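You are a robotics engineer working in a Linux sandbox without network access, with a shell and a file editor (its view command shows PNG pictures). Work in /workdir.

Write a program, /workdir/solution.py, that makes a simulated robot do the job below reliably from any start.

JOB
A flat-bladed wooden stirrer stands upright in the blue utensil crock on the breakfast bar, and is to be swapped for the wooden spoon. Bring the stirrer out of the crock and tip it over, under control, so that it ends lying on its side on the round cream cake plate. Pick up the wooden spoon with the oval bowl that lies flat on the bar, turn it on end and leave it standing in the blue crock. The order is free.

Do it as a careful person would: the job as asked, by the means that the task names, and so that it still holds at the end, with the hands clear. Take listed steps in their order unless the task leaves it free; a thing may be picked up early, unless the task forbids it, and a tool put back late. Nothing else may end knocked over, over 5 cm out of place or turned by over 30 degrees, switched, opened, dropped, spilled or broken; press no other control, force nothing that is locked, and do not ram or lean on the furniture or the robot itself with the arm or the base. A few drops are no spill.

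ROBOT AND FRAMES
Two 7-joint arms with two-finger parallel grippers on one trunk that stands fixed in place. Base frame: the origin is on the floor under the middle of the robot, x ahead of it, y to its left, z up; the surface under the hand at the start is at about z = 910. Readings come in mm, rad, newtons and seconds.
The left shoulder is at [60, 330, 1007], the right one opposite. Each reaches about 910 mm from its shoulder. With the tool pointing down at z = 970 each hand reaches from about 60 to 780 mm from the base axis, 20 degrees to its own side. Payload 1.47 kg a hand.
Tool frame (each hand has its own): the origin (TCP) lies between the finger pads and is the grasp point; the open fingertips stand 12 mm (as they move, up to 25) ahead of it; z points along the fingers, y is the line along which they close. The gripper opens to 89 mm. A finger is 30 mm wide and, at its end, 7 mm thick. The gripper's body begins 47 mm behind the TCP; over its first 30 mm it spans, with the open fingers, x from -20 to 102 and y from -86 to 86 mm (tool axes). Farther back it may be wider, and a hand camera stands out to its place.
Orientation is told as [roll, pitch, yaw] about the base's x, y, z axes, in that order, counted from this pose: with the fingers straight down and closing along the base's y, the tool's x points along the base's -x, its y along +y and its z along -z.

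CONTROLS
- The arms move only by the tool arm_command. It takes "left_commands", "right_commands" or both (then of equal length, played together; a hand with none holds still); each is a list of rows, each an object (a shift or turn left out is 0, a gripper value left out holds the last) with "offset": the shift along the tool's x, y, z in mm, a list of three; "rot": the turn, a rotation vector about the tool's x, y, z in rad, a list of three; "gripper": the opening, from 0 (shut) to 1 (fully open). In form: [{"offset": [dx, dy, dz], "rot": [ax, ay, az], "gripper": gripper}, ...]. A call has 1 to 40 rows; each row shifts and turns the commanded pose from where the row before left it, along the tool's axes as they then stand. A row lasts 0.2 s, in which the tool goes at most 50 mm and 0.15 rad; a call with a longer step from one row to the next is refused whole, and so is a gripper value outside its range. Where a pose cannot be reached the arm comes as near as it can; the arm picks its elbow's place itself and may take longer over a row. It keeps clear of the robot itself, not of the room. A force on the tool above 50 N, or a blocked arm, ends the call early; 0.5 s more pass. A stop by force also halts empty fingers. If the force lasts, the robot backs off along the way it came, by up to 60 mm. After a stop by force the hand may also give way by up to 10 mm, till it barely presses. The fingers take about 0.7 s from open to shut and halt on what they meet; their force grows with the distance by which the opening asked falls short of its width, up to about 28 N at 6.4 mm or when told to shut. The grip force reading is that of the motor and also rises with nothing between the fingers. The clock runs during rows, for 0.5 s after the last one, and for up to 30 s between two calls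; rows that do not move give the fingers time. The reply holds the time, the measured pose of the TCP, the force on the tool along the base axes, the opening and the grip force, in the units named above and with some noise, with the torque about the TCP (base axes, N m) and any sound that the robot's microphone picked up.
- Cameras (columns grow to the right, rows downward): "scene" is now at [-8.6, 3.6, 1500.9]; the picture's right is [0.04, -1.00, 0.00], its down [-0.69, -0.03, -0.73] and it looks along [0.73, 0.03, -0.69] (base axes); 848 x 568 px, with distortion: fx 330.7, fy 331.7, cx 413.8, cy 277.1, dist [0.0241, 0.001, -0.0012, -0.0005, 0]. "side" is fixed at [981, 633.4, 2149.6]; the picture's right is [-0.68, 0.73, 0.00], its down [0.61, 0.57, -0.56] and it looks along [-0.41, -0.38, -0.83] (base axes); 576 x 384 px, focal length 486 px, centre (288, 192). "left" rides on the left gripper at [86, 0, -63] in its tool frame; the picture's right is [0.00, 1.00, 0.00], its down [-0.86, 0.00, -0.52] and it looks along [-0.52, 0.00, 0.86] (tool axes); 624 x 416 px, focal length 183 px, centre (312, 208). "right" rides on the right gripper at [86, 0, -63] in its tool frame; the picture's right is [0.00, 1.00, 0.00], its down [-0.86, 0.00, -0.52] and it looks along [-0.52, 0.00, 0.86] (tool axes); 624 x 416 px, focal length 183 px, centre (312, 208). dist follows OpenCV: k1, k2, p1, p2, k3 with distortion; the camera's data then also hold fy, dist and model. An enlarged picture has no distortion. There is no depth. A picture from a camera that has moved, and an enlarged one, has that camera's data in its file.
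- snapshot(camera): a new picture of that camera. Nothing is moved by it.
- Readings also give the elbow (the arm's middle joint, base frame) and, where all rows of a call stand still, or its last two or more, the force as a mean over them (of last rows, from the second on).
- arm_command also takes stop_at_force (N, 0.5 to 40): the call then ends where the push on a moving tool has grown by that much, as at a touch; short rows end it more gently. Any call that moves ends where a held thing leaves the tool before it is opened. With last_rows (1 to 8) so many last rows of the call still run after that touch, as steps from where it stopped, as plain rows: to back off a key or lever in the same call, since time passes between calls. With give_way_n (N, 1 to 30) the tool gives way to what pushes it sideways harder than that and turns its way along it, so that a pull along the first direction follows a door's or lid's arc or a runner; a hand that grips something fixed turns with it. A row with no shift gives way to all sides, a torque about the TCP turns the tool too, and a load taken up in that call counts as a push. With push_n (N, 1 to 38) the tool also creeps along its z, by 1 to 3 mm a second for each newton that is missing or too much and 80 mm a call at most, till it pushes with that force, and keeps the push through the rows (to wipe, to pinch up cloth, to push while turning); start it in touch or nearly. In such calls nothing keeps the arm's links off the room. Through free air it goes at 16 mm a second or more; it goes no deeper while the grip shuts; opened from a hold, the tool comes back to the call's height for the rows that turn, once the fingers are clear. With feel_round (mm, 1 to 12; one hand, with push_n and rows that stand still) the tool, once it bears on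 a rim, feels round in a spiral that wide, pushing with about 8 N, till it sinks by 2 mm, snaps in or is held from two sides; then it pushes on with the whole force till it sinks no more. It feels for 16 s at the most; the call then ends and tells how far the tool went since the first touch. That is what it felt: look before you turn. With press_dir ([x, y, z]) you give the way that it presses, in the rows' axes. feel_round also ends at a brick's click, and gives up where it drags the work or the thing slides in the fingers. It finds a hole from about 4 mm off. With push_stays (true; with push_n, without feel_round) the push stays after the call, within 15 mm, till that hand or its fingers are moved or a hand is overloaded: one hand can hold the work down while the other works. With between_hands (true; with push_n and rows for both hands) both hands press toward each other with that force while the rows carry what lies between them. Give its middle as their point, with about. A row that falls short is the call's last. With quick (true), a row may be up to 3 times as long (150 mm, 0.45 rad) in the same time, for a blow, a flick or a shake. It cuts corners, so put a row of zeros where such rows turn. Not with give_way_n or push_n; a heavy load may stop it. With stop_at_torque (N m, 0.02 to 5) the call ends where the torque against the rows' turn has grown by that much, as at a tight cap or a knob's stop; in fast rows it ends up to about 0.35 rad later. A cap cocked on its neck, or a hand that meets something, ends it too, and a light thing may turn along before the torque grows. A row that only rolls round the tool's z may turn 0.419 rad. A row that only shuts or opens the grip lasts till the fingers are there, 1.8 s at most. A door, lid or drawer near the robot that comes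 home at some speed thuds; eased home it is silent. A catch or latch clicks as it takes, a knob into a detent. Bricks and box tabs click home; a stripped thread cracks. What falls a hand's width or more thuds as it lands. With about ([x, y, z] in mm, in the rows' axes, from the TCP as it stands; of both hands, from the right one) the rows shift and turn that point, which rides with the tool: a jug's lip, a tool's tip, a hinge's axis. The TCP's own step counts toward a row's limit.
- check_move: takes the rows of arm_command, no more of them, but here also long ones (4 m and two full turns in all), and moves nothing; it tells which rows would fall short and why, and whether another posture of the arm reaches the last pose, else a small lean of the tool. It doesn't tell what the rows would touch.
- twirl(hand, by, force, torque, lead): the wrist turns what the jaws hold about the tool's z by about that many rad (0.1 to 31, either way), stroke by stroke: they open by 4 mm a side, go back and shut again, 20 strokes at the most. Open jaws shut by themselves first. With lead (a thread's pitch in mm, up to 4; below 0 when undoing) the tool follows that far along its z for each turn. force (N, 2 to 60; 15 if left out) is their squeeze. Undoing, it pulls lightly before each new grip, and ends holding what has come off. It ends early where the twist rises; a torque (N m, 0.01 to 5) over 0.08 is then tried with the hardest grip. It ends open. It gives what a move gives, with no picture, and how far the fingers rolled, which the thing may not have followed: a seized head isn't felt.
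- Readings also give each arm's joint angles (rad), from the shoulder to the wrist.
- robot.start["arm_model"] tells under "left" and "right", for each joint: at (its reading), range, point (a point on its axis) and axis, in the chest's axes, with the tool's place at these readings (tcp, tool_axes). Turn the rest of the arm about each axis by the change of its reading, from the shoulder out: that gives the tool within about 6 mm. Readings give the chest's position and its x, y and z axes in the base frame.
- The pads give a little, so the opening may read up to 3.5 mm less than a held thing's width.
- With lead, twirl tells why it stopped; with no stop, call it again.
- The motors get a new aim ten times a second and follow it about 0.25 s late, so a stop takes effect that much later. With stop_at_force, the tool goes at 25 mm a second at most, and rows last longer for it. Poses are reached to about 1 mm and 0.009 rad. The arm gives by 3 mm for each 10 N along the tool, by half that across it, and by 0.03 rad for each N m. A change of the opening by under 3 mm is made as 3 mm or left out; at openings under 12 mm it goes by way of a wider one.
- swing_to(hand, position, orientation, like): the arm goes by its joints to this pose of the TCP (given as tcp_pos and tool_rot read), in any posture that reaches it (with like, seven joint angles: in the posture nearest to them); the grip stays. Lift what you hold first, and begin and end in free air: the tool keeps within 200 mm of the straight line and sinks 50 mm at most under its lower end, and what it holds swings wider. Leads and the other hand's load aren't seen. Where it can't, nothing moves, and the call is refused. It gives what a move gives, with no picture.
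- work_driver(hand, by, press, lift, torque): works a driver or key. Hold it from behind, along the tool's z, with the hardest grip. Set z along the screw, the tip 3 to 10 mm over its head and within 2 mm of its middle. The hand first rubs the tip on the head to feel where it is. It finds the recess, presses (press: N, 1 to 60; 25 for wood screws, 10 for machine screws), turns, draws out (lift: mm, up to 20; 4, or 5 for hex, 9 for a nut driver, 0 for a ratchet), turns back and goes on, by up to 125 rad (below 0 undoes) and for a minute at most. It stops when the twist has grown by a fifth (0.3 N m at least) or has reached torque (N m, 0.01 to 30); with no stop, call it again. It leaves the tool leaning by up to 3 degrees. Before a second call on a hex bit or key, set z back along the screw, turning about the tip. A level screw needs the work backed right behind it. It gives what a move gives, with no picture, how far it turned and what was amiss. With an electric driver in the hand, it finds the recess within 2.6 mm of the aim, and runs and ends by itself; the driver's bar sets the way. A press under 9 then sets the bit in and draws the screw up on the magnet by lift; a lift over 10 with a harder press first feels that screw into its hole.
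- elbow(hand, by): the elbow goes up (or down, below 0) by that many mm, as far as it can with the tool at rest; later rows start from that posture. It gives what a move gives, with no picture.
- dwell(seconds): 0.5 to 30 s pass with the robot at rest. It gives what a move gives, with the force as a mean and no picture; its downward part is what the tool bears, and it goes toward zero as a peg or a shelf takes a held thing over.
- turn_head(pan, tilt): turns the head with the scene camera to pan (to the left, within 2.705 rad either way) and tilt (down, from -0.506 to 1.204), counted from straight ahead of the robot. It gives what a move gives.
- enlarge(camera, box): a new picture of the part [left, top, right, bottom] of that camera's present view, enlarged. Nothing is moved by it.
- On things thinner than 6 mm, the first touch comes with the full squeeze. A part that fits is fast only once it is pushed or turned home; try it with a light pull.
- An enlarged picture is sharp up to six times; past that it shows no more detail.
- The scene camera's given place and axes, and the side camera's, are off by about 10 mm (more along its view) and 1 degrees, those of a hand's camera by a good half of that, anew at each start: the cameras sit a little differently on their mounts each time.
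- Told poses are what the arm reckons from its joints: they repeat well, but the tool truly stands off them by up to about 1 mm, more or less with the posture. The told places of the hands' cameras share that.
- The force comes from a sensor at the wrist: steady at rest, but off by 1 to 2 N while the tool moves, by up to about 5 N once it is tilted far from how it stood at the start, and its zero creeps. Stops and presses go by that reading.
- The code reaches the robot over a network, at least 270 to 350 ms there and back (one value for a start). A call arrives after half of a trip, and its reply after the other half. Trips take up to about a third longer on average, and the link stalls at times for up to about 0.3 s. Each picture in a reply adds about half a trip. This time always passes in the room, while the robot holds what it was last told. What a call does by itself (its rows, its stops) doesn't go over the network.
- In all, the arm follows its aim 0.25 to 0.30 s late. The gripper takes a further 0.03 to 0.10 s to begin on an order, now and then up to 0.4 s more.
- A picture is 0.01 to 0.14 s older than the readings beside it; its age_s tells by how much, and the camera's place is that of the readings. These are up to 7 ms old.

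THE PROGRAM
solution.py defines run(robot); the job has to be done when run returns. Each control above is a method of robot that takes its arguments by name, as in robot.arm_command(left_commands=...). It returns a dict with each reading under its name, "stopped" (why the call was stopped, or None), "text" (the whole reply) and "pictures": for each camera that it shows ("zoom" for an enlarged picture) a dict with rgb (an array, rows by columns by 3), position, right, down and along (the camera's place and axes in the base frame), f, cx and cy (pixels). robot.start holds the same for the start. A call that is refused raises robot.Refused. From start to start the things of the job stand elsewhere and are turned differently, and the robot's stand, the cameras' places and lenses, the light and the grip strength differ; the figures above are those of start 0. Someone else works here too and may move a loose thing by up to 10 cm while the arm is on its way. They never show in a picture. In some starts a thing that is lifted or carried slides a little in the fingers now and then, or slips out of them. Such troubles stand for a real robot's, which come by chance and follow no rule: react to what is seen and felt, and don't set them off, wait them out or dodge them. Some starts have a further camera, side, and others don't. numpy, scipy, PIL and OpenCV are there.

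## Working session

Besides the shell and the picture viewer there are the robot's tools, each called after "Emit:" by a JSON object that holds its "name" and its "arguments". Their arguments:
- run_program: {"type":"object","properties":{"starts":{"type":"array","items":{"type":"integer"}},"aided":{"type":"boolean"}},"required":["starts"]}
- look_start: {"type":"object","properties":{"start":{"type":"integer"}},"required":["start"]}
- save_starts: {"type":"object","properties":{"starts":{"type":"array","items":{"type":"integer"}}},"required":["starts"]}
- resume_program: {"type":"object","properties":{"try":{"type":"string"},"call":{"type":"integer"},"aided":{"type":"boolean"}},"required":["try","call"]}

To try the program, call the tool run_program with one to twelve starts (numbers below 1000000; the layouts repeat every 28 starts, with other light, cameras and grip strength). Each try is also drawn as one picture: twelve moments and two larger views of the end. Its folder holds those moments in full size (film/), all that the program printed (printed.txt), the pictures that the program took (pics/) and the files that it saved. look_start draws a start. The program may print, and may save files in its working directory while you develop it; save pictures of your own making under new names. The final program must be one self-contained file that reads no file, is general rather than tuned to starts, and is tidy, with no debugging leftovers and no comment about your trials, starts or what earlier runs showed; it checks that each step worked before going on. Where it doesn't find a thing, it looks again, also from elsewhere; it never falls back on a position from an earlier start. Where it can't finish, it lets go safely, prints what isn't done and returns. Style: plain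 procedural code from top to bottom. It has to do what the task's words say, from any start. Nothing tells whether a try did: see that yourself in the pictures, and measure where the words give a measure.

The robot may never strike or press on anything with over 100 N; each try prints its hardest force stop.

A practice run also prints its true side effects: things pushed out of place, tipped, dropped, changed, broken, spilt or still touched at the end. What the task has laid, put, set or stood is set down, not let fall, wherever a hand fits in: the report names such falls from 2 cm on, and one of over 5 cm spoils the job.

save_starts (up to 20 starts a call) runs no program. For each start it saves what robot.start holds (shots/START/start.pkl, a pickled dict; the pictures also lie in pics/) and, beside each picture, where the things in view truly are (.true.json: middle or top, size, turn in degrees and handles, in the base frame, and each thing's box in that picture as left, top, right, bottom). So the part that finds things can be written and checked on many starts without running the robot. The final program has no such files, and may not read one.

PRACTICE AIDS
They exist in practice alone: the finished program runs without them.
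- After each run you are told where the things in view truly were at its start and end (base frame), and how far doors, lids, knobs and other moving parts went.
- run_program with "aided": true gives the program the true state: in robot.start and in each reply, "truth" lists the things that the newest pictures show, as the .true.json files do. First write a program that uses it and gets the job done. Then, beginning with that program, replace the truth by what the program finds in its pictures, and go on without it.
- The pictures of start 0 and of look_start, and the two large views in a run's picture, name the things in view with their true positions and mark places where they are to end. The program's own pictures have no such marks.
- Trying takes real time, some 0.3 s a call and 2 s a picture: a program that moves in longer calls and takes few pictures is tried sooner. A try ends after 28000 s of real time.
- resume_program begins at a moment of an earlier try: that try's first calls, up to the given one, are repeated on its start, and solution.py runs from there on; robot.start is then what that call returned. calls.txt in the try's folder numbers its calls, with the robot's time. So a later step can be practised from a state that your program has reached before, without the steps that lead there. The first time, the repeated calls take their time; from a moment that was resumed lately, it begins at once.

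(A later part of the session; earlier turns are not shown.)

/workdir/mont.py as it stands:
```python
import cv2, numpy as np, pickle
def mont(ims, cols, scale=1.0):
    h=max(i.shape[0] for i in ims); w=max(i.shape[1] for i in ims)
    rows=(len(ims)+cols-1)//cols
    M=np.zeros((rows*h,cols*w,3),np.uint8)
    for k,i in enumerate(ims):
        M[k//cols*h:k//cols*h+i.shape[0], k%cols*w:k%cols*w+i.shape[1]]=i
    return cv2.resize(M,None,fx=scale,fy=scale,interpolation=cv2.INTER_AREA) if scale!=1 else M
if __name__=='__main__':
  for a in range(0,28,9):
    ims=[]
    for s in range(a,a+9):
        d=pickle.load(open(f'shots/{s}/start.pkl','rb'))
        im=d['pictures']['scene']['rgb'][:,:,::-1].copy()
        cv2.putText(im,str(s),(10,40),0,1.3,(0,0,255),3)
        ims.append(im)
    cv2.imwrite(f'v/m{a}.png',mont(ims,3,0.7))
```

```bash
cd /workdir && cat src/e_task.py src/z_debug.py && cat tv.py common.py
```

```text
# ---------------------------------------------------------------- the steps of the job

def park(w, hand, view=0):
    """Bring a hand high up to its own side, its camera looking over the bar. Each view is from another place."""
    side = 1 if hand == 'left' else -1
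    x, y, facing = [(400, 330, 15), (450, 230, 30), (360, 280, 0)][view % 3]
    goal = pose(np.array([x, side * y + 40, 1285]), heading(-side * facing, 35), heading(-side * facing, -55))
    if abs(goal - tool_pose(w, hand)).max() > 3:
        travel(w, hand, goal[None, None], np.zeros(1))


def line_up(w, hand, options, look_again):
    """Go through the stages of the best option up to the last but one in free air, looking again at each.

    Starts over if the looks show that things are no longer where they were. Returns the option's stages.
    """
    for _ in range(5):
        stages, price = options()
        option = travel(w, hand, stages, price)
        planned = stages[:, option]
        for stage in (1, 2):
            look_again()
            fresh = options()[0][:, option]
            if norm((fresh - planned)[1:, :3, 3]).max() > 22:
                break
            planned = fresh
            if stage == 2:
                return planned
            w['exit'] = (hand, planned[0])
            if glide(w, hand, planned[1], stop_at_force=7):
                raise Setback(f'the {hand} hand met something on its way in')
        back_off(w)
    raise Setback('things kept moving')


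def back_off(w):
    """Leave the work the way the hand came; an empty hand opens and draws straight back."""
    if w['exit'] is not None:
        (hand, goal), w['exit'] = w['exit'], None
        if w['holder'] != hand:
            set_opening(w, hand, max(opening_of(w, hand), 40))
            goal = tool_pose(w, hand) @ shift(z=-80)
        glide(w, hand, goal)


def close_on(w, hand, kind, grip):
    set_opening(w, hand, 20)
    play(w, hand, [dict(gripper=0), dict(gripper=0)])
    if not 6 < opening_of(w, hand) < 16:
        raise Setback(f'the fingers missed the handle of the {kind}')
    w.update(holder=hand, kind=kind, grip=grip, load=held_pose(grip), begun=True)


def let_go(w, hand, away):
    """Open the fingers little by little, so that the utensil settles, and draw back."""
    w['holder'] = None
    for opening in (15, 20, 27, 38):
        set_opening(w, hand, opening)
    glide(w, hand, tool_pose(w, hand) @ shift(z=-away), step=10)
    w['exit'] = None


def over_crock(w, facing, lean):
    """Poses of a utensil with its foot just over the crock, leaning back towards the hand."""
    return pose(np.r_[w['crock'], CROCK_TOP + 40], heading(facing + 180, 90 - lean), heading(facing))


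def take_standing(w, hand):
    """Grip the stirrer's handle just under the blade, from the side, and lift it out of the crock."""
    shoulder = w['arm'][hand]['point'][1, :2]
    facing, tilt, lean = grid(azimuth_of(w['crock'] - shoulder) + np.arange(-100, 101, 10), [0, 8, 16], [0, 22])
    grips = np.c_[np.full(len(tilt), GRIP_STANDING), 0 * tilt, np.full(len(tilt), 12), tilt, 0 * tilt]
    from_utensil = np.linalg.inv(held_pose(grips))

    def twist():
        return (azimuth_of(w['standing'][:3, 2]) - facing + 90) % 180 - 90

    def options():
        grasp = pose(w['standing'][:3, 3], w['standing'][:3, 0], heading(facing)) @ from_utensil
        camera_gap = 62 * np.cos(np.radians(tilt)) - 115 * np.sin(np.radians(tilt)) - 29 * abs(np.sin(np.radians(twist())))
        price = 0.9 * (twist() / 45) ** 2 + tilt / 60 + lean / 60 + np.maximum(0, 18 - camera_gap) / 4
        return np.array([grasp @ shift(z=-135), grasp @ shift(z=-50), grasp, over_crock(w, facing, lean) @ from_utensil]), price

    def look_again():
        pictures = [look(w, camera) for camera in (hand, 'scene', 'left' if hand == 'right' else 'right')]
        w['crock'] = find_crock(pictures, w['crock'], 120)
        standing = find_standing(w, pictures[:1] + pictures, 'stirrer')
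        if standing is None:
            raise Setback('the stirrer was not seen in the crock')
        w['standing'] = standing

    w['at_crock'] = True
    set_opening(w, hand, 60)
    stages = line_up(w, hand, options, look_again)
    if glide(w, hand, stages[2], stop_at_force=5):
        raise Setback('the hand met something at the crock')
    held = np.linalg.inv(tool_pose(w, hand)) @ w['standing']
    turned = (np.degrees(np.arctan2(held[2, 1], held[1, 1])) + 90) % 180 - 90
    close_on(w, hand, 'stirrer', np.array([GRIP_STANDING, 0, 12, -np.degrees(np.arcsin(held[2, 0])), turned]))
    w['standing'], w['exit'] = None, (hand, stages[3])
    glide(w, hand, stages[3], step=12)
    w['exit'] = None


def take_lying(w, hand, kind, row):
    """Grip a lying utensil's handle from above, with the camera on the side of its head, and lift it."""
    along, tilt, lean = grid([GRIP_LYING, GRIP_LYING - 25], [-10, -5, 0, 5, 10], [-16, -8, 0, 8, 16])
    grips = np.c_[along, 0 * tilt, np.full(len(tilt), 19), tilt, lean]
    seen = dict(row=row)

    def options():
        grasp = lying_pose(seen['row']) @ roll(180) @ np.linalg.inv(held_pose(grips))
        price = (tilt / 6) ** 2 + (lean / 10) ** 2 + (GRIP_LYING - along) / 12
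        return np.array([grasp @ shift(z=-120), grasp @ shift(z=-40), grasp, shift(z=70) @ grasp]), price

    def look_again():
        picture = look(w, hand)
        fits = [refit_lying([picture], kind, seen['row'], span) for span in ([25, 25, 6, 6, 2], [120, 120, 15, 40, 5])]
        seen['row'], quality = max(fits, key=lambda found: found[1])
        if quality < 0.2:
            raise Setback(f'the {kind} was not seen under the hand')
        w['crock'] = find_crock([look(w, 'scene')], w['crock'], 120)

    w['at_crock'] = False
    set_opening(w, hand, 44)
    stages = line_up(w, hand, options, look_again)
    on_bar = seen['row'][2] < BAR_Z + 14 and norm(stages[2, :2, 3] - w['plate']) > PLATE_RADIUS + 20
    if glide(w, hand, stages[2] @ shift(z=-10), stop_at_force=5):
        raise Setback(f'the hand met something over the {kind}')
    if glide(w, hand, stages[2] @ shift(z=14 if on_bar else 7), step=1.5, stop_at_force=4):
        glide(w, hand, shift(z=2.2) @ tool_pose(w, hand))
    held = np.linalg.inv(tool_pose(w, hand)) @ lying_pose(seen['row']) @ roll(180)
    close_on(w, hand, kind, np.array([-held[0, 3], 0, 19, -np.degrees(np.arcsin(held[2, 0])), 0]))
    w['exit'] = (hand, stages[3])
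    glide(w, hand, stages[3], step=10)
    w['exit'] = None


def lay_down(w, hand, on_plate):
    """Tip the utensil in the hand over and lay it level across the middle of the plate, or else on a free part of the bar."""
    x, y, facing = grid(*([[0], [0]] if on_plate else [[480, 600], np.arange(-150, 500, 100)]), np.arange(0, 360, 10))

    def options():
        rolled = w['grip'][4] - np.clip(w['grip'][4], -22, 22)
        slope = np.degrees((28 * abs(np.sin(np.radians(rolled))) - 3) / 260)
        middle = xyz(*w['plate'], PLATE_TOP) if on_plate else xyz(x, y, BAR_Z)
        middle = middle + (HANDLE_RADIUS + 130 * np.radians(slope)) * UP
        laid = pose(middle, heading(facing, slope), -UP) @ roll(rolled) @ shift(-LENGTH / 2) @ np.linalg.inv(w['load'])
        price = 0 * facing if on_plate else 10.0 * (np.minimum(norm(middle[:, :2] - w['crock']) - 220, norm(middle[:, :2] - w['plate']) - 290) < 0)
        return np.array([shift(z=120) @ laid, shift(z=35) @ laid, laid, laid @ shift(z=-80)]), price

    def look_again():
        measure_load(w, hand)
        if on_plate:
            w['plate'] = find_plate([look(w, hand)], w['plate'], 120)

    w['at_crock'] = False
    measure_load(w, hand)
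    stages = line_up(w, hand, options, look_again)
    touched = glide(w, hand, shift(z=12) @ stages[2], stop_at_force=2.5)
    touched = touched or glide(w, hand, shift(z=-10) @ stages[2], step=1.2, stop_at_force=2.5)
    if tool_pose(w, hand)[2, 3] > stages[2, 2, 3] + 18:
        raise Setback(f'the {w["kind"]} met something on its way down')
    let_go(w, hand, 80)


def stand_in_crock(w, hand):
    """Turn the spoon on end and lower it until it stands on the crock's floor, leaning a little towards the rim."""
    shoulder = w['arm'][hand]['point'][1, :2]
    facing, way, lean = grid(azimuth_of(w['crock'] - shoulder) + np.arange(-90, 91, 15), np.arange(0, 360, 30), [0, 22])

    def options():
        from_utensil = np.linalg.inv(held_pose(w['grip'] * [1, 1, 1, 1, 0]))
        outward = heading(facing + way)
        seated = pose(np.r_[w['crock'], CROCK_FLOOR] + 25 * outward, 18 * outward + (CROCK_TOP - CROCK_FLOOR) * UP, heading(facing))
        seated, over = seated @ from_utensil, over_crock(w, facing, lean) @ from_utensil
        return np.array([over, between(over, seated, 0.08), shift(z=20) @ seated, seated, seated @ shift(z=-90)]), lean / 60

    def look_again():
        measure_load(w, hand)
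        w['crock'] = find_crock([look(w, camera) for camera in w['bias']], w['crock'], 120)

    w['at_crock'] = True
    measure_load(w, hand)
    stages = line_up(w, hand, options, look_again)
    touched = glide(w, hand, stages[2], stop_at_force=6)
    touched = touched or glide(w, hand, shift(z=-14) @ stages[3], step=1.2, stop_at_force=3.5)
    if tool_pose(w, hand)[2, 3] > stages[3, 2, 3] + 30:
        raise Setback('the spoon met something on its way into the crock')
    w['spoon_put'] = True
    let_go(w, hand, 90)
    w['standing'] = stages[3] @ w['load']


def next_step(w, view):
    """Look at how things stand and do what is due next. Returns True once nothing is left to do."""
    if w['holder'] is None:
        for hand in sorted(w['arm'], key=lambda h: tool_pose(w, h)[2, 3]):
            park(w, hand, view)
            if opening_of(w, hand) < FULL_OPENING - 3:
                set_opening(w, hand, FULL_OPENING)
            if hand not in w['mount']:
                w['mount'][hand] = find_mount(w, hand, [w['first'][hand]])
        w['robot'].turn_head(pan=[0.0, 0.2, -0.2][view % 3], tilt=0.8)
        pictures = survey(w)
        camera = ['scene', 'left', 'scene', 'right'][view % 4]
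        lying = find_lying(w, camera, pictures[camera]) if w['begun'] or w['standing'] is None else {}
        laid = 'stirrer' in lying and norm(lying['stirrer'][:2] - w['plate']) < 60
        w['undone'] = [text for text, done in (('the stirrer does not lie on the plate', laid),
                                               ('the spoon does not stand in the crock', 'stirrer' in lying and w['standing'] is not None)) if not done]
        if not w['undone']:
            return True
        if not laid and 'stirrer' in lying:
            take_lying(w, 'right', 'stirrer', lying['stirrer'])
        elif not laid and w['standing'] is not None and not w['spoon_put']:
            take_standing(w, 'right')
        elif laid and 'spoon' in lying:
            take_lying(w, 'left' if lying['spoon'][1] > -50 else 'right', 'spoon', lying['spoon'])
        else:
            raise Setback(f'the {"spoon" if laid else "stirrer"} was not found')
    if w['kind'] == 'stirrer':
        lay_down(w, w['holder'], on_plate=True)
    else:
        stand_in_crock(w, w['holder'])
    return False


def run(robot):
    start = robot.start
    w = dict(robot=robot, now=dict(start), arm={hand: read_arm(start, hand) for hand in ('left', 'right')},
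             mount={}, bias={}, holder=None, kind=None, exit=None, at_crock=False, begun=False, spoon_put=False,
             crock=None, standing=None, undone=['the stirrer and the spoon have not been swapped'],
             corner=np.array([270.0, -430.0]), clutter=(np.array([1250.0, 0.0]), 1000.0, 1225.0))
    w['first'] = {hand: in_tool_frame(add_colours(dict(start['pictures'][hand])), tool_pose(w, hand)) for hand in w['arm']}
    for hand in w['arm']:
        glide(w, hand, shift(z=max(0.0, 1285 - tool_pose(w, hand)[2, 3])) @ tool_pose(w, hand))
    setbacks = 0
    for _ in range(14):
        try:
            back_off(w)
            if next_step(w, setbacks):
                print('Done: the stirrer lies on the plate and the spoon stands in the crock.')
                return
        except Setback as trouble:
            print('Setback:', trouble)
            setbacks += 1
    print('Not done:', '; '.join(w['undone']))


import pickle as _pk, time as _tm
_run = run
def _wrap(name):
    f = globals()[name]
    def g(*a, **k):
        t = _tm.process_time()
        if name in ('take_standing','take_lying','lay_down','stand_in_crock','park','back_off'): print('>>', name, a[1:], k, a[0]['now']['time'])
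        r = f(*a, **k)
        dt = round(_tm.process_time() - t, 1)
        if name == 'fit':
            print('   fit', a[1], a[2].__qualname__.split('.')[0], len(a[0]), np.round(r[0], 1), round(float(r[1]), 2), dt)
            _LOG.append(('fit', [p.get('id') for p in a[0]], a[1], a[2].__qualname__.split('.')[0], r))
        if name == 'look':
            r['id'] = len(_PICS); w = a[0]
            _PICS.append(dict({x: r[x] for x in r if x not in ('wood','blue','cream','dark','grey')}, camera=a[1], now={x: y for x, y in w['now'].items() if x != 'pictures'}, state={x: w.get(x) for x in ('crock','plate','corner','standing','grip','kind','holder','clutter')}, truth=_TRUTH[0]))
            _PICS[-1]['position'] = r['position'].copy()
        if name == 'glide': print('   glide', a[1], np.round(tool_pose(a[0], a[1])[:3, 3], 1), 'goal', np.round(a[2][:3, 3], 1), r, a[0]['now'][a[1] + '_force'], a[0]['now'][a[1] + '_opening'], 't', a[0]['now']['time'])
        if name == 'travel': print('   travel', a[1], r, 'price', round(a[3][r], 2), np.round(joints(a[0], a[1]), 2), 'tcp', np.round(a[2][0, r, :3, 3]), 'z', np.round(a[2][0, r, :3, 2], 2), dt, 't', a[0]['now']['time'])
        if name == 'find_route': print('   route', None if r is None else len(r), dt)
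        if name == 'find_lying': print('   lying', r)
        return r
    globals()[name] = g
_LOG, _PICS, _TRUTH = [], [], [None]
for _n in 'fit look glide travel find_route find_lying take_standing take_lying lay_down stand_in_crock park'.split(): _wrap(_n)
class _Robot:
    def __init__(s, r): s.r = r; s.start = r.start; s.Refused = r.Refused
    def __getattr__(s, n):
        def f(**k):
            out = getattr(s.r, n)(**k)
            if out.get('truth'): _TRUTH[0] = out['truth']
            if 'sound' in out['text'].lower() or 'thud' in out['text']: print('   SOUND', [l for l in out['text'].split('\n') if 'sound' in l.lower() or 'thud' in l])
            return out
        return f
def run(robot):
    np.set_printoptions(suppress=True, precision=2, linewidth=200)
    try: _run(_Robot(robot))
    finally: _pk.dump((_LOG, _PICS), open('log.pkl', 'wb'))
import sys,time,pickle,glob
from core import *
import core as C
from common import load,truth
from mont import mont
np.set_printoptions(precision=1,suppress=True,linewidth=200)
def tool_of(d,h): return tool_pose(dict(now=d),h)
def logof(run):
    L,P=pickle.load(open(f'runs/{run}/log.pkl','rb')); return L,P
def draw(p,outs=(),sc=1,box=None,gamma=1,field=None):
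    im=((p['rgb'][:,:,::-1]/255.)**gamma*255).astype(np.uint8) if field is None else cv2.cvtColor((np.clip(p[field],0,1)*255).astype(np.uint8),cv2.COLOR_GRAY2BGR); o=np.zeros(2)
    if box: im=im[box[1]:box[3],box[0]:box[2]]; o=np.array(box[:2])
    im=cv2.resize(im,None,fx=sc,fy=sc,interpolation=cv2.INTER_CUBIC).copy()
    for f,x in outs:
        for u in project(p,f(np.array([x]),p['position'])[0])[0]:
            if abs(u).max()<5000: cv2.circle(im,tuple(np.round((u-o+0.5)*sc-0.5).astype(int).tolist()),1,(0,0,255),-1)
    return im
def label(im,t): cv2.putText(im,str(t),(5,22),0,0.7,(0,255,0),2); return im
import pickle, json, glob, numpy as np
def load(s):
    d=pickle.load(open(f'shots/{s}/start.pkl','rb')); th={}
    for f in glob.glob(f'shots/{s}/pics/*.true.json'):
        for t in json.load(open(f))['things']: th[t['name']]=t
    return d,truth(th.values())
def hd(a): return np.array([np.cos(np.radians(a)),np.sin(np.radians(a)),0])
def truth(things):
    th={t['name']:t for t in things}; T={}
    for k,n in (('stirrer','wooden spatula'),('spoon','wooden spoon')):
        if n in th and 'centre' in th[n]:
            t=th[n]; c=np.array(t['centre']); a=c-t['handles'][0]; T[k]=dict(c=c,a=a/np.linalg.norm(a),yaw=t['yaw'],tilt=t['tilt'],z=t['foot_top_z'])
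    if 'cake plate' in th: T['plate']=np.array(th['cake plate'].get('centre',th['cake plate'].get('top')))[:2]
    if 'utensil crock' in th: T['crock']=np.array(th['utensil crock']['centre'])[:2]
    elif 'pot of utensils' in th: T['crock']=np.array(th['pot of utensils']['top'])[:2]
    elif 'stirrer' in T: T['crock']=(T['stirrer']['c']-47.5*hd(T['stirrer']['yaw']-5))[:2]
    if 'honey pot' in th: T['shift']=np.array(th['honey pot']['centre'])[:2]-[647,-264]
    return T
```

```bash
cd /workdir && cat fake.py && ls -la . runs runs/* | head -100
```

```text
# kinematic stand-in for the robot, with perfect perception, to test the planner offline
import sys,time,numpy as np,core as C
from core import *
from common import load
np.set_printoptions(suppress=True, precision=2, linewidth=200)
class Fake:
    class Refused(Exception): pass
    def __init__(s,d):
        s.start=d; s.arm={h:read_arm(d,h) for h in ('left','right')}; s.q={h:np.array(d[h+'_joint angles']) for h in s.arm}; s.o={h:88.8 for h in s.arm}; s.n=0
    def reply(s):
        r={'stopped':None,'time':0}; s.n+=1
        for h in s.arm:
            m=forward(s.arm[h],s.q[h][None])[0][0]
            with warnings.catch_warnings():
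                warnings.simplefilter('ignore'); r[h+'_tool_rot']=Rotation.from_matrix(m[:3,:3]@TOOL_DOWN).as_euler('xyz')
            r[h+'_tcp_pos']=m[:3,3]; r[h+'_joint angles']=s.q[h]; r[h+'_opening']=s.o[h]
        return r
    def swing_to(s,hand,position,orientation,like): s.q[hand]=np.array(like); return s.reply()
    def turn_head(s,**k): pass
    def arm_command(s,**k):
        for h in s.arm:
            m=forward(s.arm[h],s.q[h][None])[0][0]
            for row in k.get(h+'_commands',[]):
                d=np.eye(4); d[:3,3]=row.get('offset',[0,0,0]); d[:3,:3]=Rotation.from_rotvec(row.get('rot',[0,0,0])).as_matrix(); m=m@d
                s.q[h]=inverse(s.arm[h],m[None],s.q[h][None],4)[0][0]
                if 'gripper' in row: s.o[h]=max(11,row['gripper']*88.8)
        return s.reply()
SH={0:(0,0),1:(-50,0),2:(0,0),3:(-50,-50),4:(50,50),5:(0,0),6:(50,0),7:(0,-50),8:(0,0),9:(-50,-50),10:(50,0),11:(50,50),12:(0,0),13:(0,0),14:(50,0),15:(-50,0),16:(0,0),17:(0,-50),18:(-50,-50),19:(-50,0),20:(0,0),21:(0,-50),22:(-50,0),23:(-50,0),24:(50,-50),25:(50,50),26:(0,50),27:(50,0)}
def trial(s,jit=0):
    d,T=load(s); sh=np.array(SH[s%28],float); S=dict(stage=0); rng=np.random.default_rng(s+100*jit)
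    crock=T['crock']+(rng.uniform(-70,70,2) if jit else 0); o=heading(T['stirrer']['yaw']+(rng.uniform(-180,180) if jit else 0)); st=standing_pose(np.r_[crock+49*o[:2],21*o[:2],azimuth_of(o)+90])
    sp=np.r_[T['spoon']['c'][:2]+(rng.uniform(-70,70,2) if jit else 0),916,T['spoon']['yaw']+(rng.uniform(-180,180) if jit else 0),0]; out=[]
    def survey(w):
        w.update(crock=crock,plate=T['plate'],corner=np.array([325,-480])+sh,clutter=(np.array([750,-265])+sh,155,1060))
        w['standing']=st if not w['begun'] else (w['standing'] if w['spoon_put'] else None); w['bias']={'scene':0}; return dict(scene=0,left=0,right=0)
    C.survey=survey; C.look=lambda *a:0; C.find_mount=lambda *a:np.zeros(3); C.find_crock=lambda *a:crock; C.find_plate=lambda *a:T['plate']; C.find_standing=lambda *a:st
    C.find_lying=lambda *a:dict(stirrer=np.r_[T['plate'],933,0,0],spoon=sp); C.refit_lying=lambda *a:(sp,1); C.measure_load=lambda *a:None
    def travel(w,hand,stages,price):
        n=w['robot'].n; r=TR(w,hand,stages,price); q=joints(w,hand); walk=q[None]; g=[]
        for a,b in zip(stages[:,r],stages[1:,r]):
            for t in np.linspace(0.2,1,5): walk=inverse(w['arm'][hand],between(a,b,t)[None],walk,5)[0]; g.append(np.r_[clearance(w,hand,walk,opening_of(w,hand),True)[0],awkwardness(w['arm'][hand],walk)[0]])
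        if len(stages)>1: out.append(f"  {hand} {w['kind'] if w['holder'] else 'empty'} n={w['robot'].n-n} price={price[r]:.1f} gap0={clearance(w,hand,q[None],opening_of(w,hand))[0]:.0f} gap={np.min(g,0)[0]:.0f} awk={np.max(g,0)[1]:.1f} q={q} z={stages[2,r,:3,2]} x={stages[2,r,:3,0]}")
        return r
    C.travel=travel
    f=Fake(d); t=time.time(); print('start',s,np.round(crock),np.round(sp),end=' '); C.run(f); print('\n'.join(out)); print('  calls',f.n,round(time.time()-t,1),flush=True)
TR=C.travel
if __name__=='__main__':
    jit=int(sys.argv[1])
    for s in sys.argv[2:]: trial(int(s),jit)
.:
total 192
drwxr-xr-x  9 agent agent  4096 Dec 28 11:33 .
drwxr-xr-x 22 root  root   4096 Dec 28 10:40 ..
drwxr-xr-x  2 agent agent  4096 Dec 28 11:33 __pycache__
-rw-r--r--  1 agent agent  2994 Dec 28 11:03 ba.py
-rwxr-xr-x  1 agent agent   263 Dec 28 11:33 build.sh
-rw-r--r--  1 agent agent  1140 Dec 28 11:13 common.py
-rw-r--r--  1 agent agent 42760 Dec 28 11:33 core.py
-rw-r--r--  1 agent agent  3789 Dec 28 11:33 fake.py
-rw-r--r--  1 agent agent  1021 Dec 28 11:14 fing.py
-rw-r--r--  1 agent agent  1315 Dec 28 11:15 grid.py
-rw-r--r--  1 agent agent   739 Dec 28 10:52 mont.py
drwxr-xr-x  2 agent agent  4096 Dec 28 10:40 pics
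-rw-r--r--  1 agent agent  2014 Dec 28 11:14 prof.py
-rw-r--r--  1 agent agent  1411 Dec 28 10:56 rect.py
drwxr-xr-x 10 agent agent  4096 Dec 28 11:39 runs
drwxr-xr-x 42 agent agent  4096 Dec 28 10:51 shots
-rw-r--r--  1 agent agent  1307 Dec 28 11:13 skel.py
-rw-r--r--  1 agent agent 45188 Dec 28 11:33 solution.py
drwxr-xr-x  2 agent agent  4096 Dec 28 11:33 src
drwxr-xr-x  3 agent agent  4096 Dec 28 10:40 start0
-rw-r--r--  1 agent agent   485 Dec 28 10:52 summ.py
-rw-r--r--  1 agent agent   860 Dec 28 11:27 t1.py
-rw-r--r--  1 agent agent  1886 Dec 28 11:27 t2.py
-rw-r--r--  1 agent agent   570 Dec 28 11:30 t3.py
-rw-r--r--  1 agent agent   981 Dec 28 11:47 tv.py
drwxr-xr-x  2 agent agent  4096 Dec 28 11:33 v
-rw-r--r--  1 agent agent   293 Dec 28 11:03 x0.pkl

runs:
total 40
drwxr-xr-x 10 agent agent 4096 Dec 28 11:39 .
drwxr-xr-x  9 agent agent 4096 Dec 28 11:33 ..
drwxr-xr-x  4 agent agent 4096 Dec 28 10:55 003_start0
drwxr-xr-x  4 agent agent 4096 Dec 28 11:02 004_start0
drwxr-xr-x  4 agent agent 4096 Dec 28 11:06 005_start0
drwxr-xr-x  4 agent agent 4096 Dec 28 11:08 006_start0
drwxr-xr-x  4 agent agent 4096 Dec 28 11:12 007_start0
drwxr-xr-x  4 agent agent 4096 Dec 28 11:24 008_start0
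drwxr-xr-x  4 agent agent 4096 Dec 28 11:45 009_start0
drwxr-xr-x  4 agent agent 4096 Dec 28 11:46 009_start9

runs/003_start0:
total 8600
drwxr-xr-x  4 agent agent    4096 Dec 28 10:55 .
drwxr-xr-x 10 agent agent    4096 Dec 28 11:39 ..
-rw-r--r--  1 agent agent     231 Jan  1  1970 calls.txt
drwxr-xr-x  2 agent agent    4096 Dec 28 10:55 film
-rw-r--r--  1 agent agent 1390593 Jan  1  1970 film.png
-rw-r--r--  1 agent agent 7380567 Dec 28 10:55 log.pkl
drwxr-xr-x  2 agent agent    4096 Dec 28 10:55 pics
-rw-r--r--  1 agent agent    4403 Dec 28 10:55 printed.txt
-rw-r--r--  1 agent agent    1685 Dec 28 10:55 solution.py

runs/004_start0:
total 24768
drwxr-xr-x  4 agent agent     4096 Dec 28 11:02 .
drwxr-xr-x 10 agent agent     4096 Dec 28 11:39 ..
-rw-r--r--  1 agent agent      871 Jan  1  1970 calls.txt
drwxr-xr-x  2 agent agent     4096 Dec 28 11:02 film
-rw-r--r--  1 agent agent  1716474 Jan  1  1970 film.png
-rw-r--r--  1 agent agent 23604766 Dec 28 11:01 log.pkl
drwxr-xr-x  2 agent agent     4096 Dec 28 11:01 pics
-rw-r--r--  1 agent agent     4816 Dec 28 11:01 printed.txt
-rw-r--r--  1 agent agent     5229 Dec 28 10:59 solution.py

runs/005_start0:
total 13260
drwxr-xr-x  4 agent agent     4096 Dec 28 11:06 .
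drwxr-xr-x 10 agent agent     4096 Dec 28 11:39 ..
-rw-r--r--  1 agent agent      674 Jan  1  1970 calls.txt
drwxr-xr-x  2 agent agent     4096 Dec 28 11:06 film
-rw-r--r--  1 agent agent  1782122 Jan  1  1970 film.png
-rw-r--r--  1 agent agent 11758361 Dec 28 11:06 log.pkl
drwxr-xr-x  2 agent agent     4096 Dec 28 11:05 pics
-rw-r--r--  1 agent agent     3663 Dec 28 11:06 printed.txt
-rw-r--r--  1 agent agent     5613 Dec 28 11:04 solution.py

runs/006_start0:
total 3632
drwxr-xr-x  4 agent agent    4096 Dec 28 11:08 .
drwxr-xr-x 10 agent agent    4096 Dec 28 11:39 ..
-rw-r--r--  1 agent agent     430 Jan  1  1970 calls.txt
drwxr-xr-x  2 agent agent    4096 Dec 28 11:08 film
-rw-r--r--  1 agent agent 1514049 Jan  1  1970 film.png
-rw-r--r--  1 agent agent 2168695 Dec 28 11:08 log.pkl
drwxr-xr-x  2 agent agent    4096 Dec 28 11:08 pics
-rw-r--r--  1 agent agent    3991 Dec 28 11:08 printed.txt
-rw-r--r--  1 agent agent    5175 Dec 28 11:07 solution.py

runs/007_start0:
total 7424
drwxr-xr-x  4 agent agent    4096 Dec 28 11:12 .
drwxr-xr-x 10 agent agent    4096 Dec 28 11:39 ..
-rw-r--r--  1 agent agent     606 Jan  1  1970 calls.txt
drwxr-xr-x  2 agent agent    4096 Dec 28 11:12 film
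-rw-r--r--  1 agent agent 1702690 Jan  1  1970 film.png
-rw-r--r--  1 agent agent 5858253 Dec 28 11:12 log.pkl
drwxr-xr-x  2 agent agent    4096 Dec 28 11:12 pics
```

View /workdir/runs/009_start9/film.png

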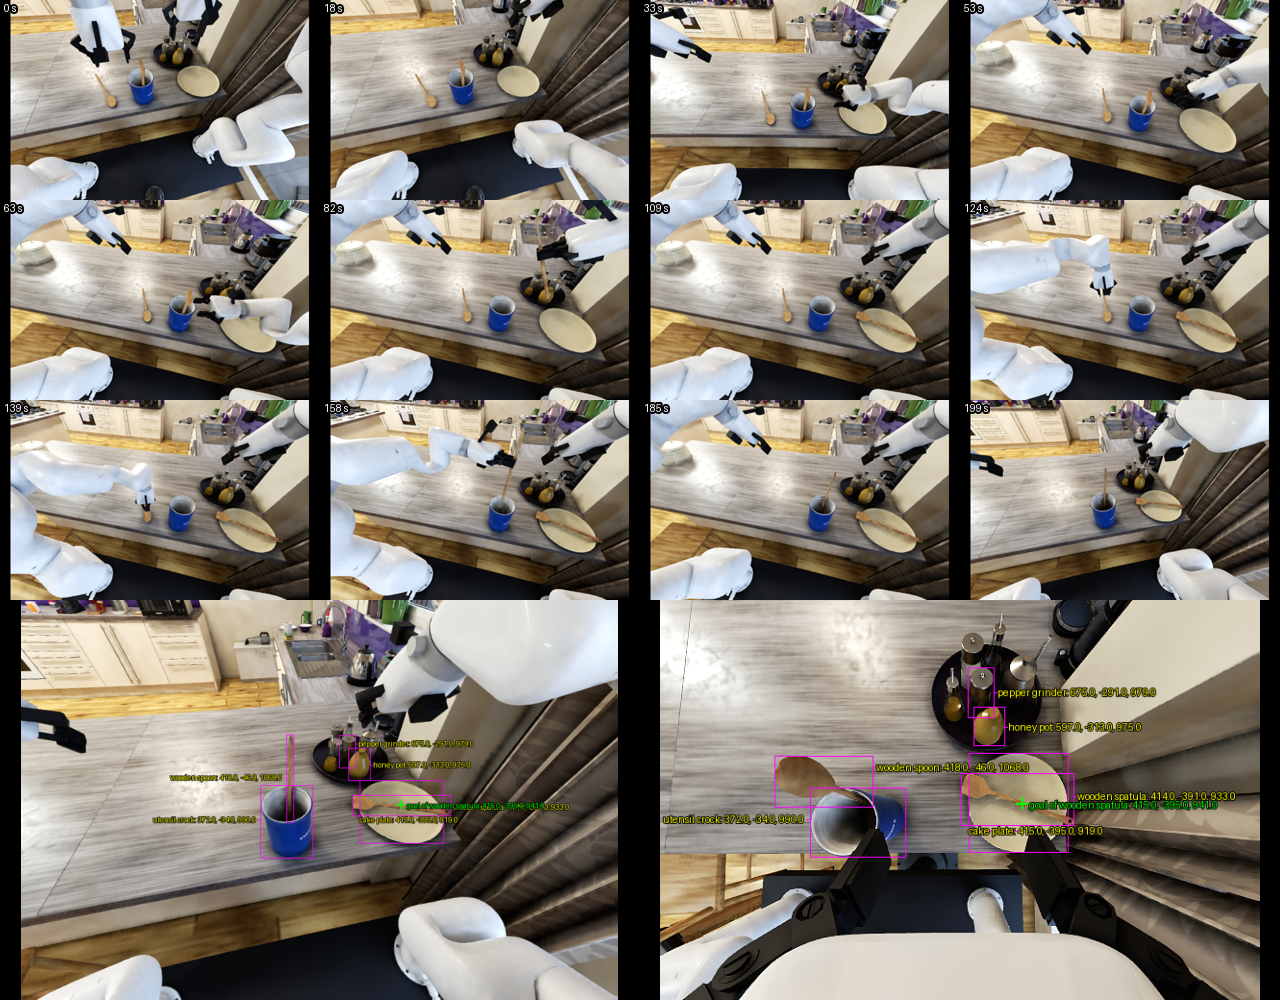

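```bash
cd /workdir && cat runs/009_start9/printed.txt | cut -c1-220; df -h . | tail -1
```

```text
   glide left [ 316.2   51.2 1284.8] goal [ 316.3   50.9 1285. ] False [0.2, -0.1, 0.4] 88.8 t 1.4
   glide right [ 334.  -204.5 1284.7] goal [ 334.3 -204.2 1285. ] False [-0.1, 0.0, -0.1] 88.8 t 2.5
>> park ('right', 0) {} 2.5
   route 6 1.0
   travel right 0 price 0.0 [-0.11 -0.74  0.07  1.97  0.23  1.32 -0.3 ] tcp [ 400. -290. 1285.] z [ 0.55  0.15 -0.82] 1.1 t 12.9
   fit dark finger_outline 2 [-1.1  2.2 -8. ] 0.46 0.2
>> park ('left', 0) {} 12.9
   route 2 0.0
   travel left 0 price 0.0 [-0.11 -0.7  -0.11  1.94  0.2   1.35 -0.45] tcp [ 400.  370. 1285.] z [ 0.55 -0.15 -0.82] 0.2 t 18.0
   fit dark finger_outline 2 [3.1 4.4 3.8] 0.37 0.2
   fit blue crock_outline 1 [372.  -31.8] 0.37 0.1
   fit blue crock_outline 2 [377.3 -31. ] 0.3 0.2
   fit blue crock_outline 1 [372.  -31.8] 0.37 0.1
   fit blue crock_outline 1 [379.  -29.4] 0.44 0.1
   fit blue crock_outline 1 [371.4 -30.7] 0.35 0.1
   fit cream disc_outline 1 [ 419.  -391.7  131.7] 0.58 0.1
   fit cream disc_outline 1 [ 423.3 -391.6  131.4] 0.53 0.1
   fit grey corner_outline 2 [ 284.2 -526. ] 0.14 0.2
   fit dark disc_outline 2 [ 699.8 -313.1  153.6] 0.28 0.1
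   fit wood utensil_outline 3 [329.1 -35.5 -18.   -8.  101.1] 0.36 0.5
>> take_standing ('right',) {} 18.0
   route 2 0.0
   travel right 96 price 0.0 [-0.02 -0.19 -0.3   2.41  1.2   1.98 -2.41] tcp [ 358. -181. 1113.] z [-0.23  0.97  0.02] 2.7 t 31.8
   fit blue crock_outline 3 [376.7 -31.2] 0.31 0.3
   fit wood utensil_outline 4 [326.7 -37.4 -13.  -13.8  54.3] 0.21 0.6
Setback: the stirrer was not seen in the crock
>> park ('right', 1) {} 31.8
   route 2 0.0
   travel right 0 price 0.0 [-0.01 -0.53  0.17  1.84  0.3   1.25 -0.37] tcp [ 450. -190. 1285.] z [ 0.5   0.29 -0.82] 0.2 t 38.9
>> park ('left', 1) {} 40.3
   route 1 0.0
   travel left 0 price 0.0 [ 0.03 -0.55 -0.03  1.85  0.28  1.3  -0.52] tcp [ 450.  270. 1285.] z [ 0.5  -0.29 -0.82] 0.3 t 41.8
   fit blue crock_outline 1 [370.4 -32. ] 0.37 0.1
   fit blue crock_outline 2 [376.7 -33. ] 0.3 0.2
   fit blue crock_outline 1 [370.4 -32.1] 0.37 0.1
   fit blue crock_outline 1 [378.3 -31.4] 0.41 0.1
   fit blue crock_outline 1 [373.7 -34.6] 0.25 0.1
   fit cream disc_outline 1 [ 417.2 -392.8  131. ] 0.53 0.1
   fit cream disc_outline 1 [ 421.  -389.5  131.8] 0.52 0.1
   fit grey corner_outline 2 [ 222.9 -524.9] 0.14 0.2
   fit dark disc_outline 2 [ 701.6 -311.4  150.3] 0.3 0.2
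   fit wood utensil_outline 3 [330.3 -37.4 -17.4  -7.8 102.3] 0.48 0.5
>> take_standing ('right',) {} 41.8
   route 2 0.0
   travel right 96 price 0.0 [ 0.   -0.19 -0.33  2.41  1.2   1.98 -2.4 ] tcp [ 359. -183. 1113.] z [-0.23  0.97  0.02] 3.0 t 55.2
   fit blue crock_outline 3 [376.1 -33.1] 0.3 0.3
   fit wood utensil_outline 4 [325.8 -40.2  -6.3 -15.8  45.1] 0.26 0.7
   glide right [ 338.1 -105.1 1111.5] goal [ 338.2 -105.1 1111.1] False [-0.2, -0.1, 0.0] 59.9 t 61.7
   fit blue crock_outline 3 [377.  -32.8] 0.27 0.2
   fit wood utensil_outline 4 [331.5 -38.  -27.7 -10.4 111.2] 0.29 0.6
   glide right [ 325.9  -52.9 1113.2] goal [ 326.2  -52.7 1114. ] False [0.1, 0.0, -0.4] 59.9 t 67.2
   glide right [ 381.1  -44.9 1309. ] goal [ 379.7  -44.5 1310. ] False [0.0, 0.0, -0.5] 10.4 t 74.3
>> lay_down ('right',) {'on_plate': True} 74.3
   fit wood utensil_outline 1 [196.6   0.5  17.3   7.6  14.7] 0.41 0.3
   route 3 1.6
   travel right 7 price 0.0 [-0.06 -0.51  0.13  2.29 -0.18  1.19 -1.09] tcp [ 434. -341. 1069.] z [ 0.19 -0.22 -0.96] 4.9 t 85.1
   fit wood utensil_outline 1 [196.8   0.8  21.7   6.2   3. ] 0.55 0.3
   fit cream disc_outline 1 [ 415.8 -391.6  129.7] 0.46 0.1
   glide right [ 430.8 -344.2  988.5] goal [ 431.2 -343.5  988.9] False [0.1, 0.5, -0.5] 10.4 t 90.7
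   fit wood utensil_outline 1 [196.4   1.1  21.4   6.2   3.9] 0.53 0.3
   fit cream disc_outline 1 [ 416.  -391.2  129. ] 0.41 0.1
   glide right [ 431.2 -343.6  965.7] goal [ 430.6 -343.4  965.6] False [0.2, 0.3, -0.7] 10.4 t 93.9
   glide right [ 431.3 -343.8  955.4] goal [ 430.6 -343.4  943.6] True [-0.1, 0.1, 0.7] 10.4 t 97.1
   glide right [ 429.2 -332.7 1034.6] goal [ 429.8 -333.4 1034.5] False [0.2, -0.1, 0.3] 38.5 t 104.9
>> park ('right', 1) {} 104.9
   route 1 0.0
   travel right 0 price 0.0 [ 0.08 -0.52  0.11  1.84  0.26  1.24 -0.34] tcp [ 450. -190. 1285.] z [ 0.5   0.29 -0.82] 0.2 t 107.1
>> park ('left', 1) {} 108.5
   fit blue crock_outline 1 [370.3 -32.1] 0.37 0.1
   fit blue crock_outline 2 [376.5 -32.9] 0.3 0.2
   fit blue crock_outline 1 [370.3 -32.1] 0.37 0.1
   fit blue crock_outline 1 [378.2 -31.2] 0.41 0.1
   fit blue crock_outline 1 [373.7 -33.6] 0.26 0.1
   fit cream disc_outline 1 [ 417.4 -392.2  131.2] 0.48 0.1
   fit cream disc_outline 1 [ 420.7 -390.9  131.8] 0.47 0.1
   fit grey corner_outline 2 [ 222.8 -525. ] 0.13 0.2
   fit dark disc_outline 2 [ 701.  -311.7  150.4] 0.31 0.1
   fit wood utensil_outline 3 [346.9 -94.7  38.5 -34.7  37.3] 0.1 0.5
   fit wood utensil_outline 1 [ 476.9  195.2  924.  -156.1    0. ] 0.64 0.4
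   fit wood utensil_outline 1 [ 480.9  193.7  889.1 -156.1   -2. ] 0.51 0.1
   fit wood utensil_outline 1 [ 475.2  194.   917.5 -156.4    1.9] 0.67 0.1
   fit wood utensil_outline 1 [ 427.6 -389.4  923.3   70.9    0. ] 0.37 0.3
   fit wood utensil_outline 1 [ 425.2 -369.4  943.7   70.4   -0.4] 0.44 0.1
   fit wood utensil_outline 1 [ 425.9 -350.7  958.3   71.4    1.2] 0.3 0.1
   lying {'stirrer': array([ 423.82, -384.34,  933.  ,   70.36,    0.  ]), 'spoon': array([ 475.19,  193.84,  916.  , -156.44,    0.  ])}
>> take_lying ('left', 'spoon', array([ 475.19,  193.84,  916.  , -156.44,    0.  ])) {} 108.5
   route 2 0.0
   travel left 12 price 0.0 [ 0.32 -0.25  0.06  2.05  0.01  1.34 -2.35] tcp [ 436.  177. 1055.] z [-0.  0. -1.] 2.9 t 123.9
   fit wood utensil_outline 1 [ 475.   190.3  917.4 -156.7    0.2] 0.68 0.2
   fit wood utensil_outline 1 [ 475.   190.3  917.8 -156.8    0.3] 0.68 0.2
   fit blue crock_outline 1 [375.8 -32.6] 0.37 0.1
   glide left [435.6 173.6 977. ] goal [435.6 173.4 976.5] False [0.2, -0.1, -0.5] 44.0 t 129.4
   fit wood utensil_outline 1 [ 474.4  191.1  917.9 -156.7   -0.2] 0.68 0.2
   fit wood utensil_outline 1 [ 474.4  191.1  918.  -156.7   -0.2] 0.68 0.2
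   fit blue crock_outline 1 [378.1 -33.1] 0.36 0.1
   glide left [434.7 174.  946.8] goal [434.8 174.  946.8] False [-0.1, 0.5, 0.3] 44.0 t 133.0
   glide left [435.4 173.8 933.1] goal [434.9 174.1 922.8] True [-0.3, 0.2, 0.4] 44.0 t 136.3
   glide left [435.  173.9 935.5] goal [435.4 173.8 935.3] False [-0.1, 0.2, 0.1] 44.0 t 137.3
   glide left [ 434.6  173.7 1006.8] goal [ 434.8  174.1 1006.8] False [0.1, 0.1, -0.8] 10.7 t 142.6
>> stand_in_crock ('left',) {} 142.6
   fit wood utensil_outline 1 [192.2  -0.5  20.3   2.8   8.1] 0.66 0.3
   route 3 1.4
   travel left 54 price 0.0 [ 0.23 -0.2   0.02  1.92  1.51  1.64 -1.73] tcp [ 384.  -14. 1303.] z [-0.32 -0.95 -0.05] 4.6 t 152.9
   fit wood utensil_outline 1 [192.6  -0.6  18.6   3.    9.2] 0.58 0.3
   fit blue crock_outline 2 [376.6 -33.1] 0.31 0.2
   glide left [ 385.1  -17.  1287.4] goal [ 385.7  -16.5 1288.1] False [0.2, 0.0, -0.6] 10.7 t 156.5
   fit wood utensil_outline 1 [192.3  -0.5  18.2   3.2  12. ] 0.58 0.3
   fit blue crock_outline 2 [376.6 -32.9] 0.31 0.2
   glide left [ 428.   -30.1 1129.9] goal [ 427.2  -30.9 1130. ] False [0.4, 0.1, -0.6] 10.7 t 165.9
   glide left [ 427.1  -30.4 1111. ] goal [ 427.2  -30.9 1096. ] True [0.4, -0.1, 0.5] 10.7 t 170.6
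   glide left [ 455.9   55.1 1116.5] goal [ 456.5   54.5 1116.8] False [0.5, 0.0, -0.1] 38.5 t 178.3
>> park ('left', 1) {} 178.3
   route 2 0.0
   travel left 0 price 0.0 [-0.15 -0.55  0.07  1.85  0.37  1.33 -0.59] tcp [ 450.  270. 1285.] z [ 0.5  -0.29 -0.82] 0.2 t 182.3
>> park ('right', 1) {} 183.8
   fit blue crock_outline 1 [370.5 -32.1] 0.37 0.1
   fit blue crock_outline 2 [376.1 -33. ] 0.31 0.2
   fit blue crock_outline 1 [370.3 -32.1] 0.37 0.1
   fit blue crock_outline 1 [377.9 -31.1] 0.41 0.1
   fit blue crock_outline 1 [373.2 -33.9] 0.26 0.1
   fit cream disc_outline 1 [ 416.8 -392.4  131.2] 0.48 0.1
   fit cream disc_outline 1 [ 420.7 -390.8  131.7] 0.47 0.0
   fit grey corner_outline 2 [ 222.4 -525.4] 0.13 0.2
   fit dark disc_outline 2 [ 699.3 -311.9  151.2] 0.3 0.2
   fit wood utensil_outline 3 [423.1 -46.4  16.8 -16.   77.6] 0.42 0.4
   fit wood utensil_outline 1 [ 688.3 -326.9  930.    97.3    0. ] 0.32 0.4
   fit wood utensil_outline 1 [ 697.4 -358.4  903.3   98.3   -2. ] 0.21 0.2
   fit wood utensil_outline 1 [ 688.1 -329.9  926.3   98.     0.6] 0.25 0.2
   lying {}
Setback: the stirrer was not found
>> park ('left', 2) {} 183.8
   route 1 0.0
   travel left 0 price 0.0 [-0.21 -0.87  0.1   2.03  0.15  1.38 -0.11] tcp [ 360.  320. 1285.] z [ 0.57  0.   -0.82] 0.2 t 191.2
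>> park ('right', 2) {} 191.2
   route 1 0.0
   travel right 0 price 0.0 [-0.02 -0.84  0.2   2.    0.06  1.36  0.17] tcp [ 360. -240. 1285.] z [ 0.57  0.   -0.82] 0.2 t 193.0
   fit blue crock_outline 1 [375.5 -32.4] 0.37 0.1
   fit blue crock_outline 2 [376.7 -29.3] 0.3 0.1
   fit blue crock_outline 1 [375.5 -32.4] 0.37 0.1
   fit blue crock_outline 1 [377.2 -29.3] 0.43 0.1
   fit blue crock_outline 1 [370.9 -34.1] 0.23 0.1
   fit cream disc_outline 1 [ 417.5 -390.5  132.4] 0.53 0.1
   fit cream disc_outline 1 [ 424.1 -385.3  131.1] 0.47 0.1
   fit grey corner_outline 2 [ 285.1 -364. ] 0.14 0.2
   fit dark disc_outline 2 [ 796.2 -223.2  149.2] 0.09 0.1
   fit wood utensil_outline 3 [425.4 -42.6  14.4 -13.7  82.9] 0.35 0.4
   fit wood utensil_outline 1 [ 421.2 -388.5  929.7   68.8    0. ] 0.42 0.5
   fit wood utensil_outline 1 [ 400.  -377.2  953.2   70.7    1.7] 0.51 0.2
   fit wood utensil_outline 1 [ 402.  -380.3  950.5   70.3    2. ] 0.34 0.2
   lying {'stirrer': array([ 415.32, -390.65,  933.  ,   70.68,    0.  ])}
Done: the stirrer lies on the plate and the spoon stands in the crock.
/dev/vda        252G  1.9G   80G   3% /
```

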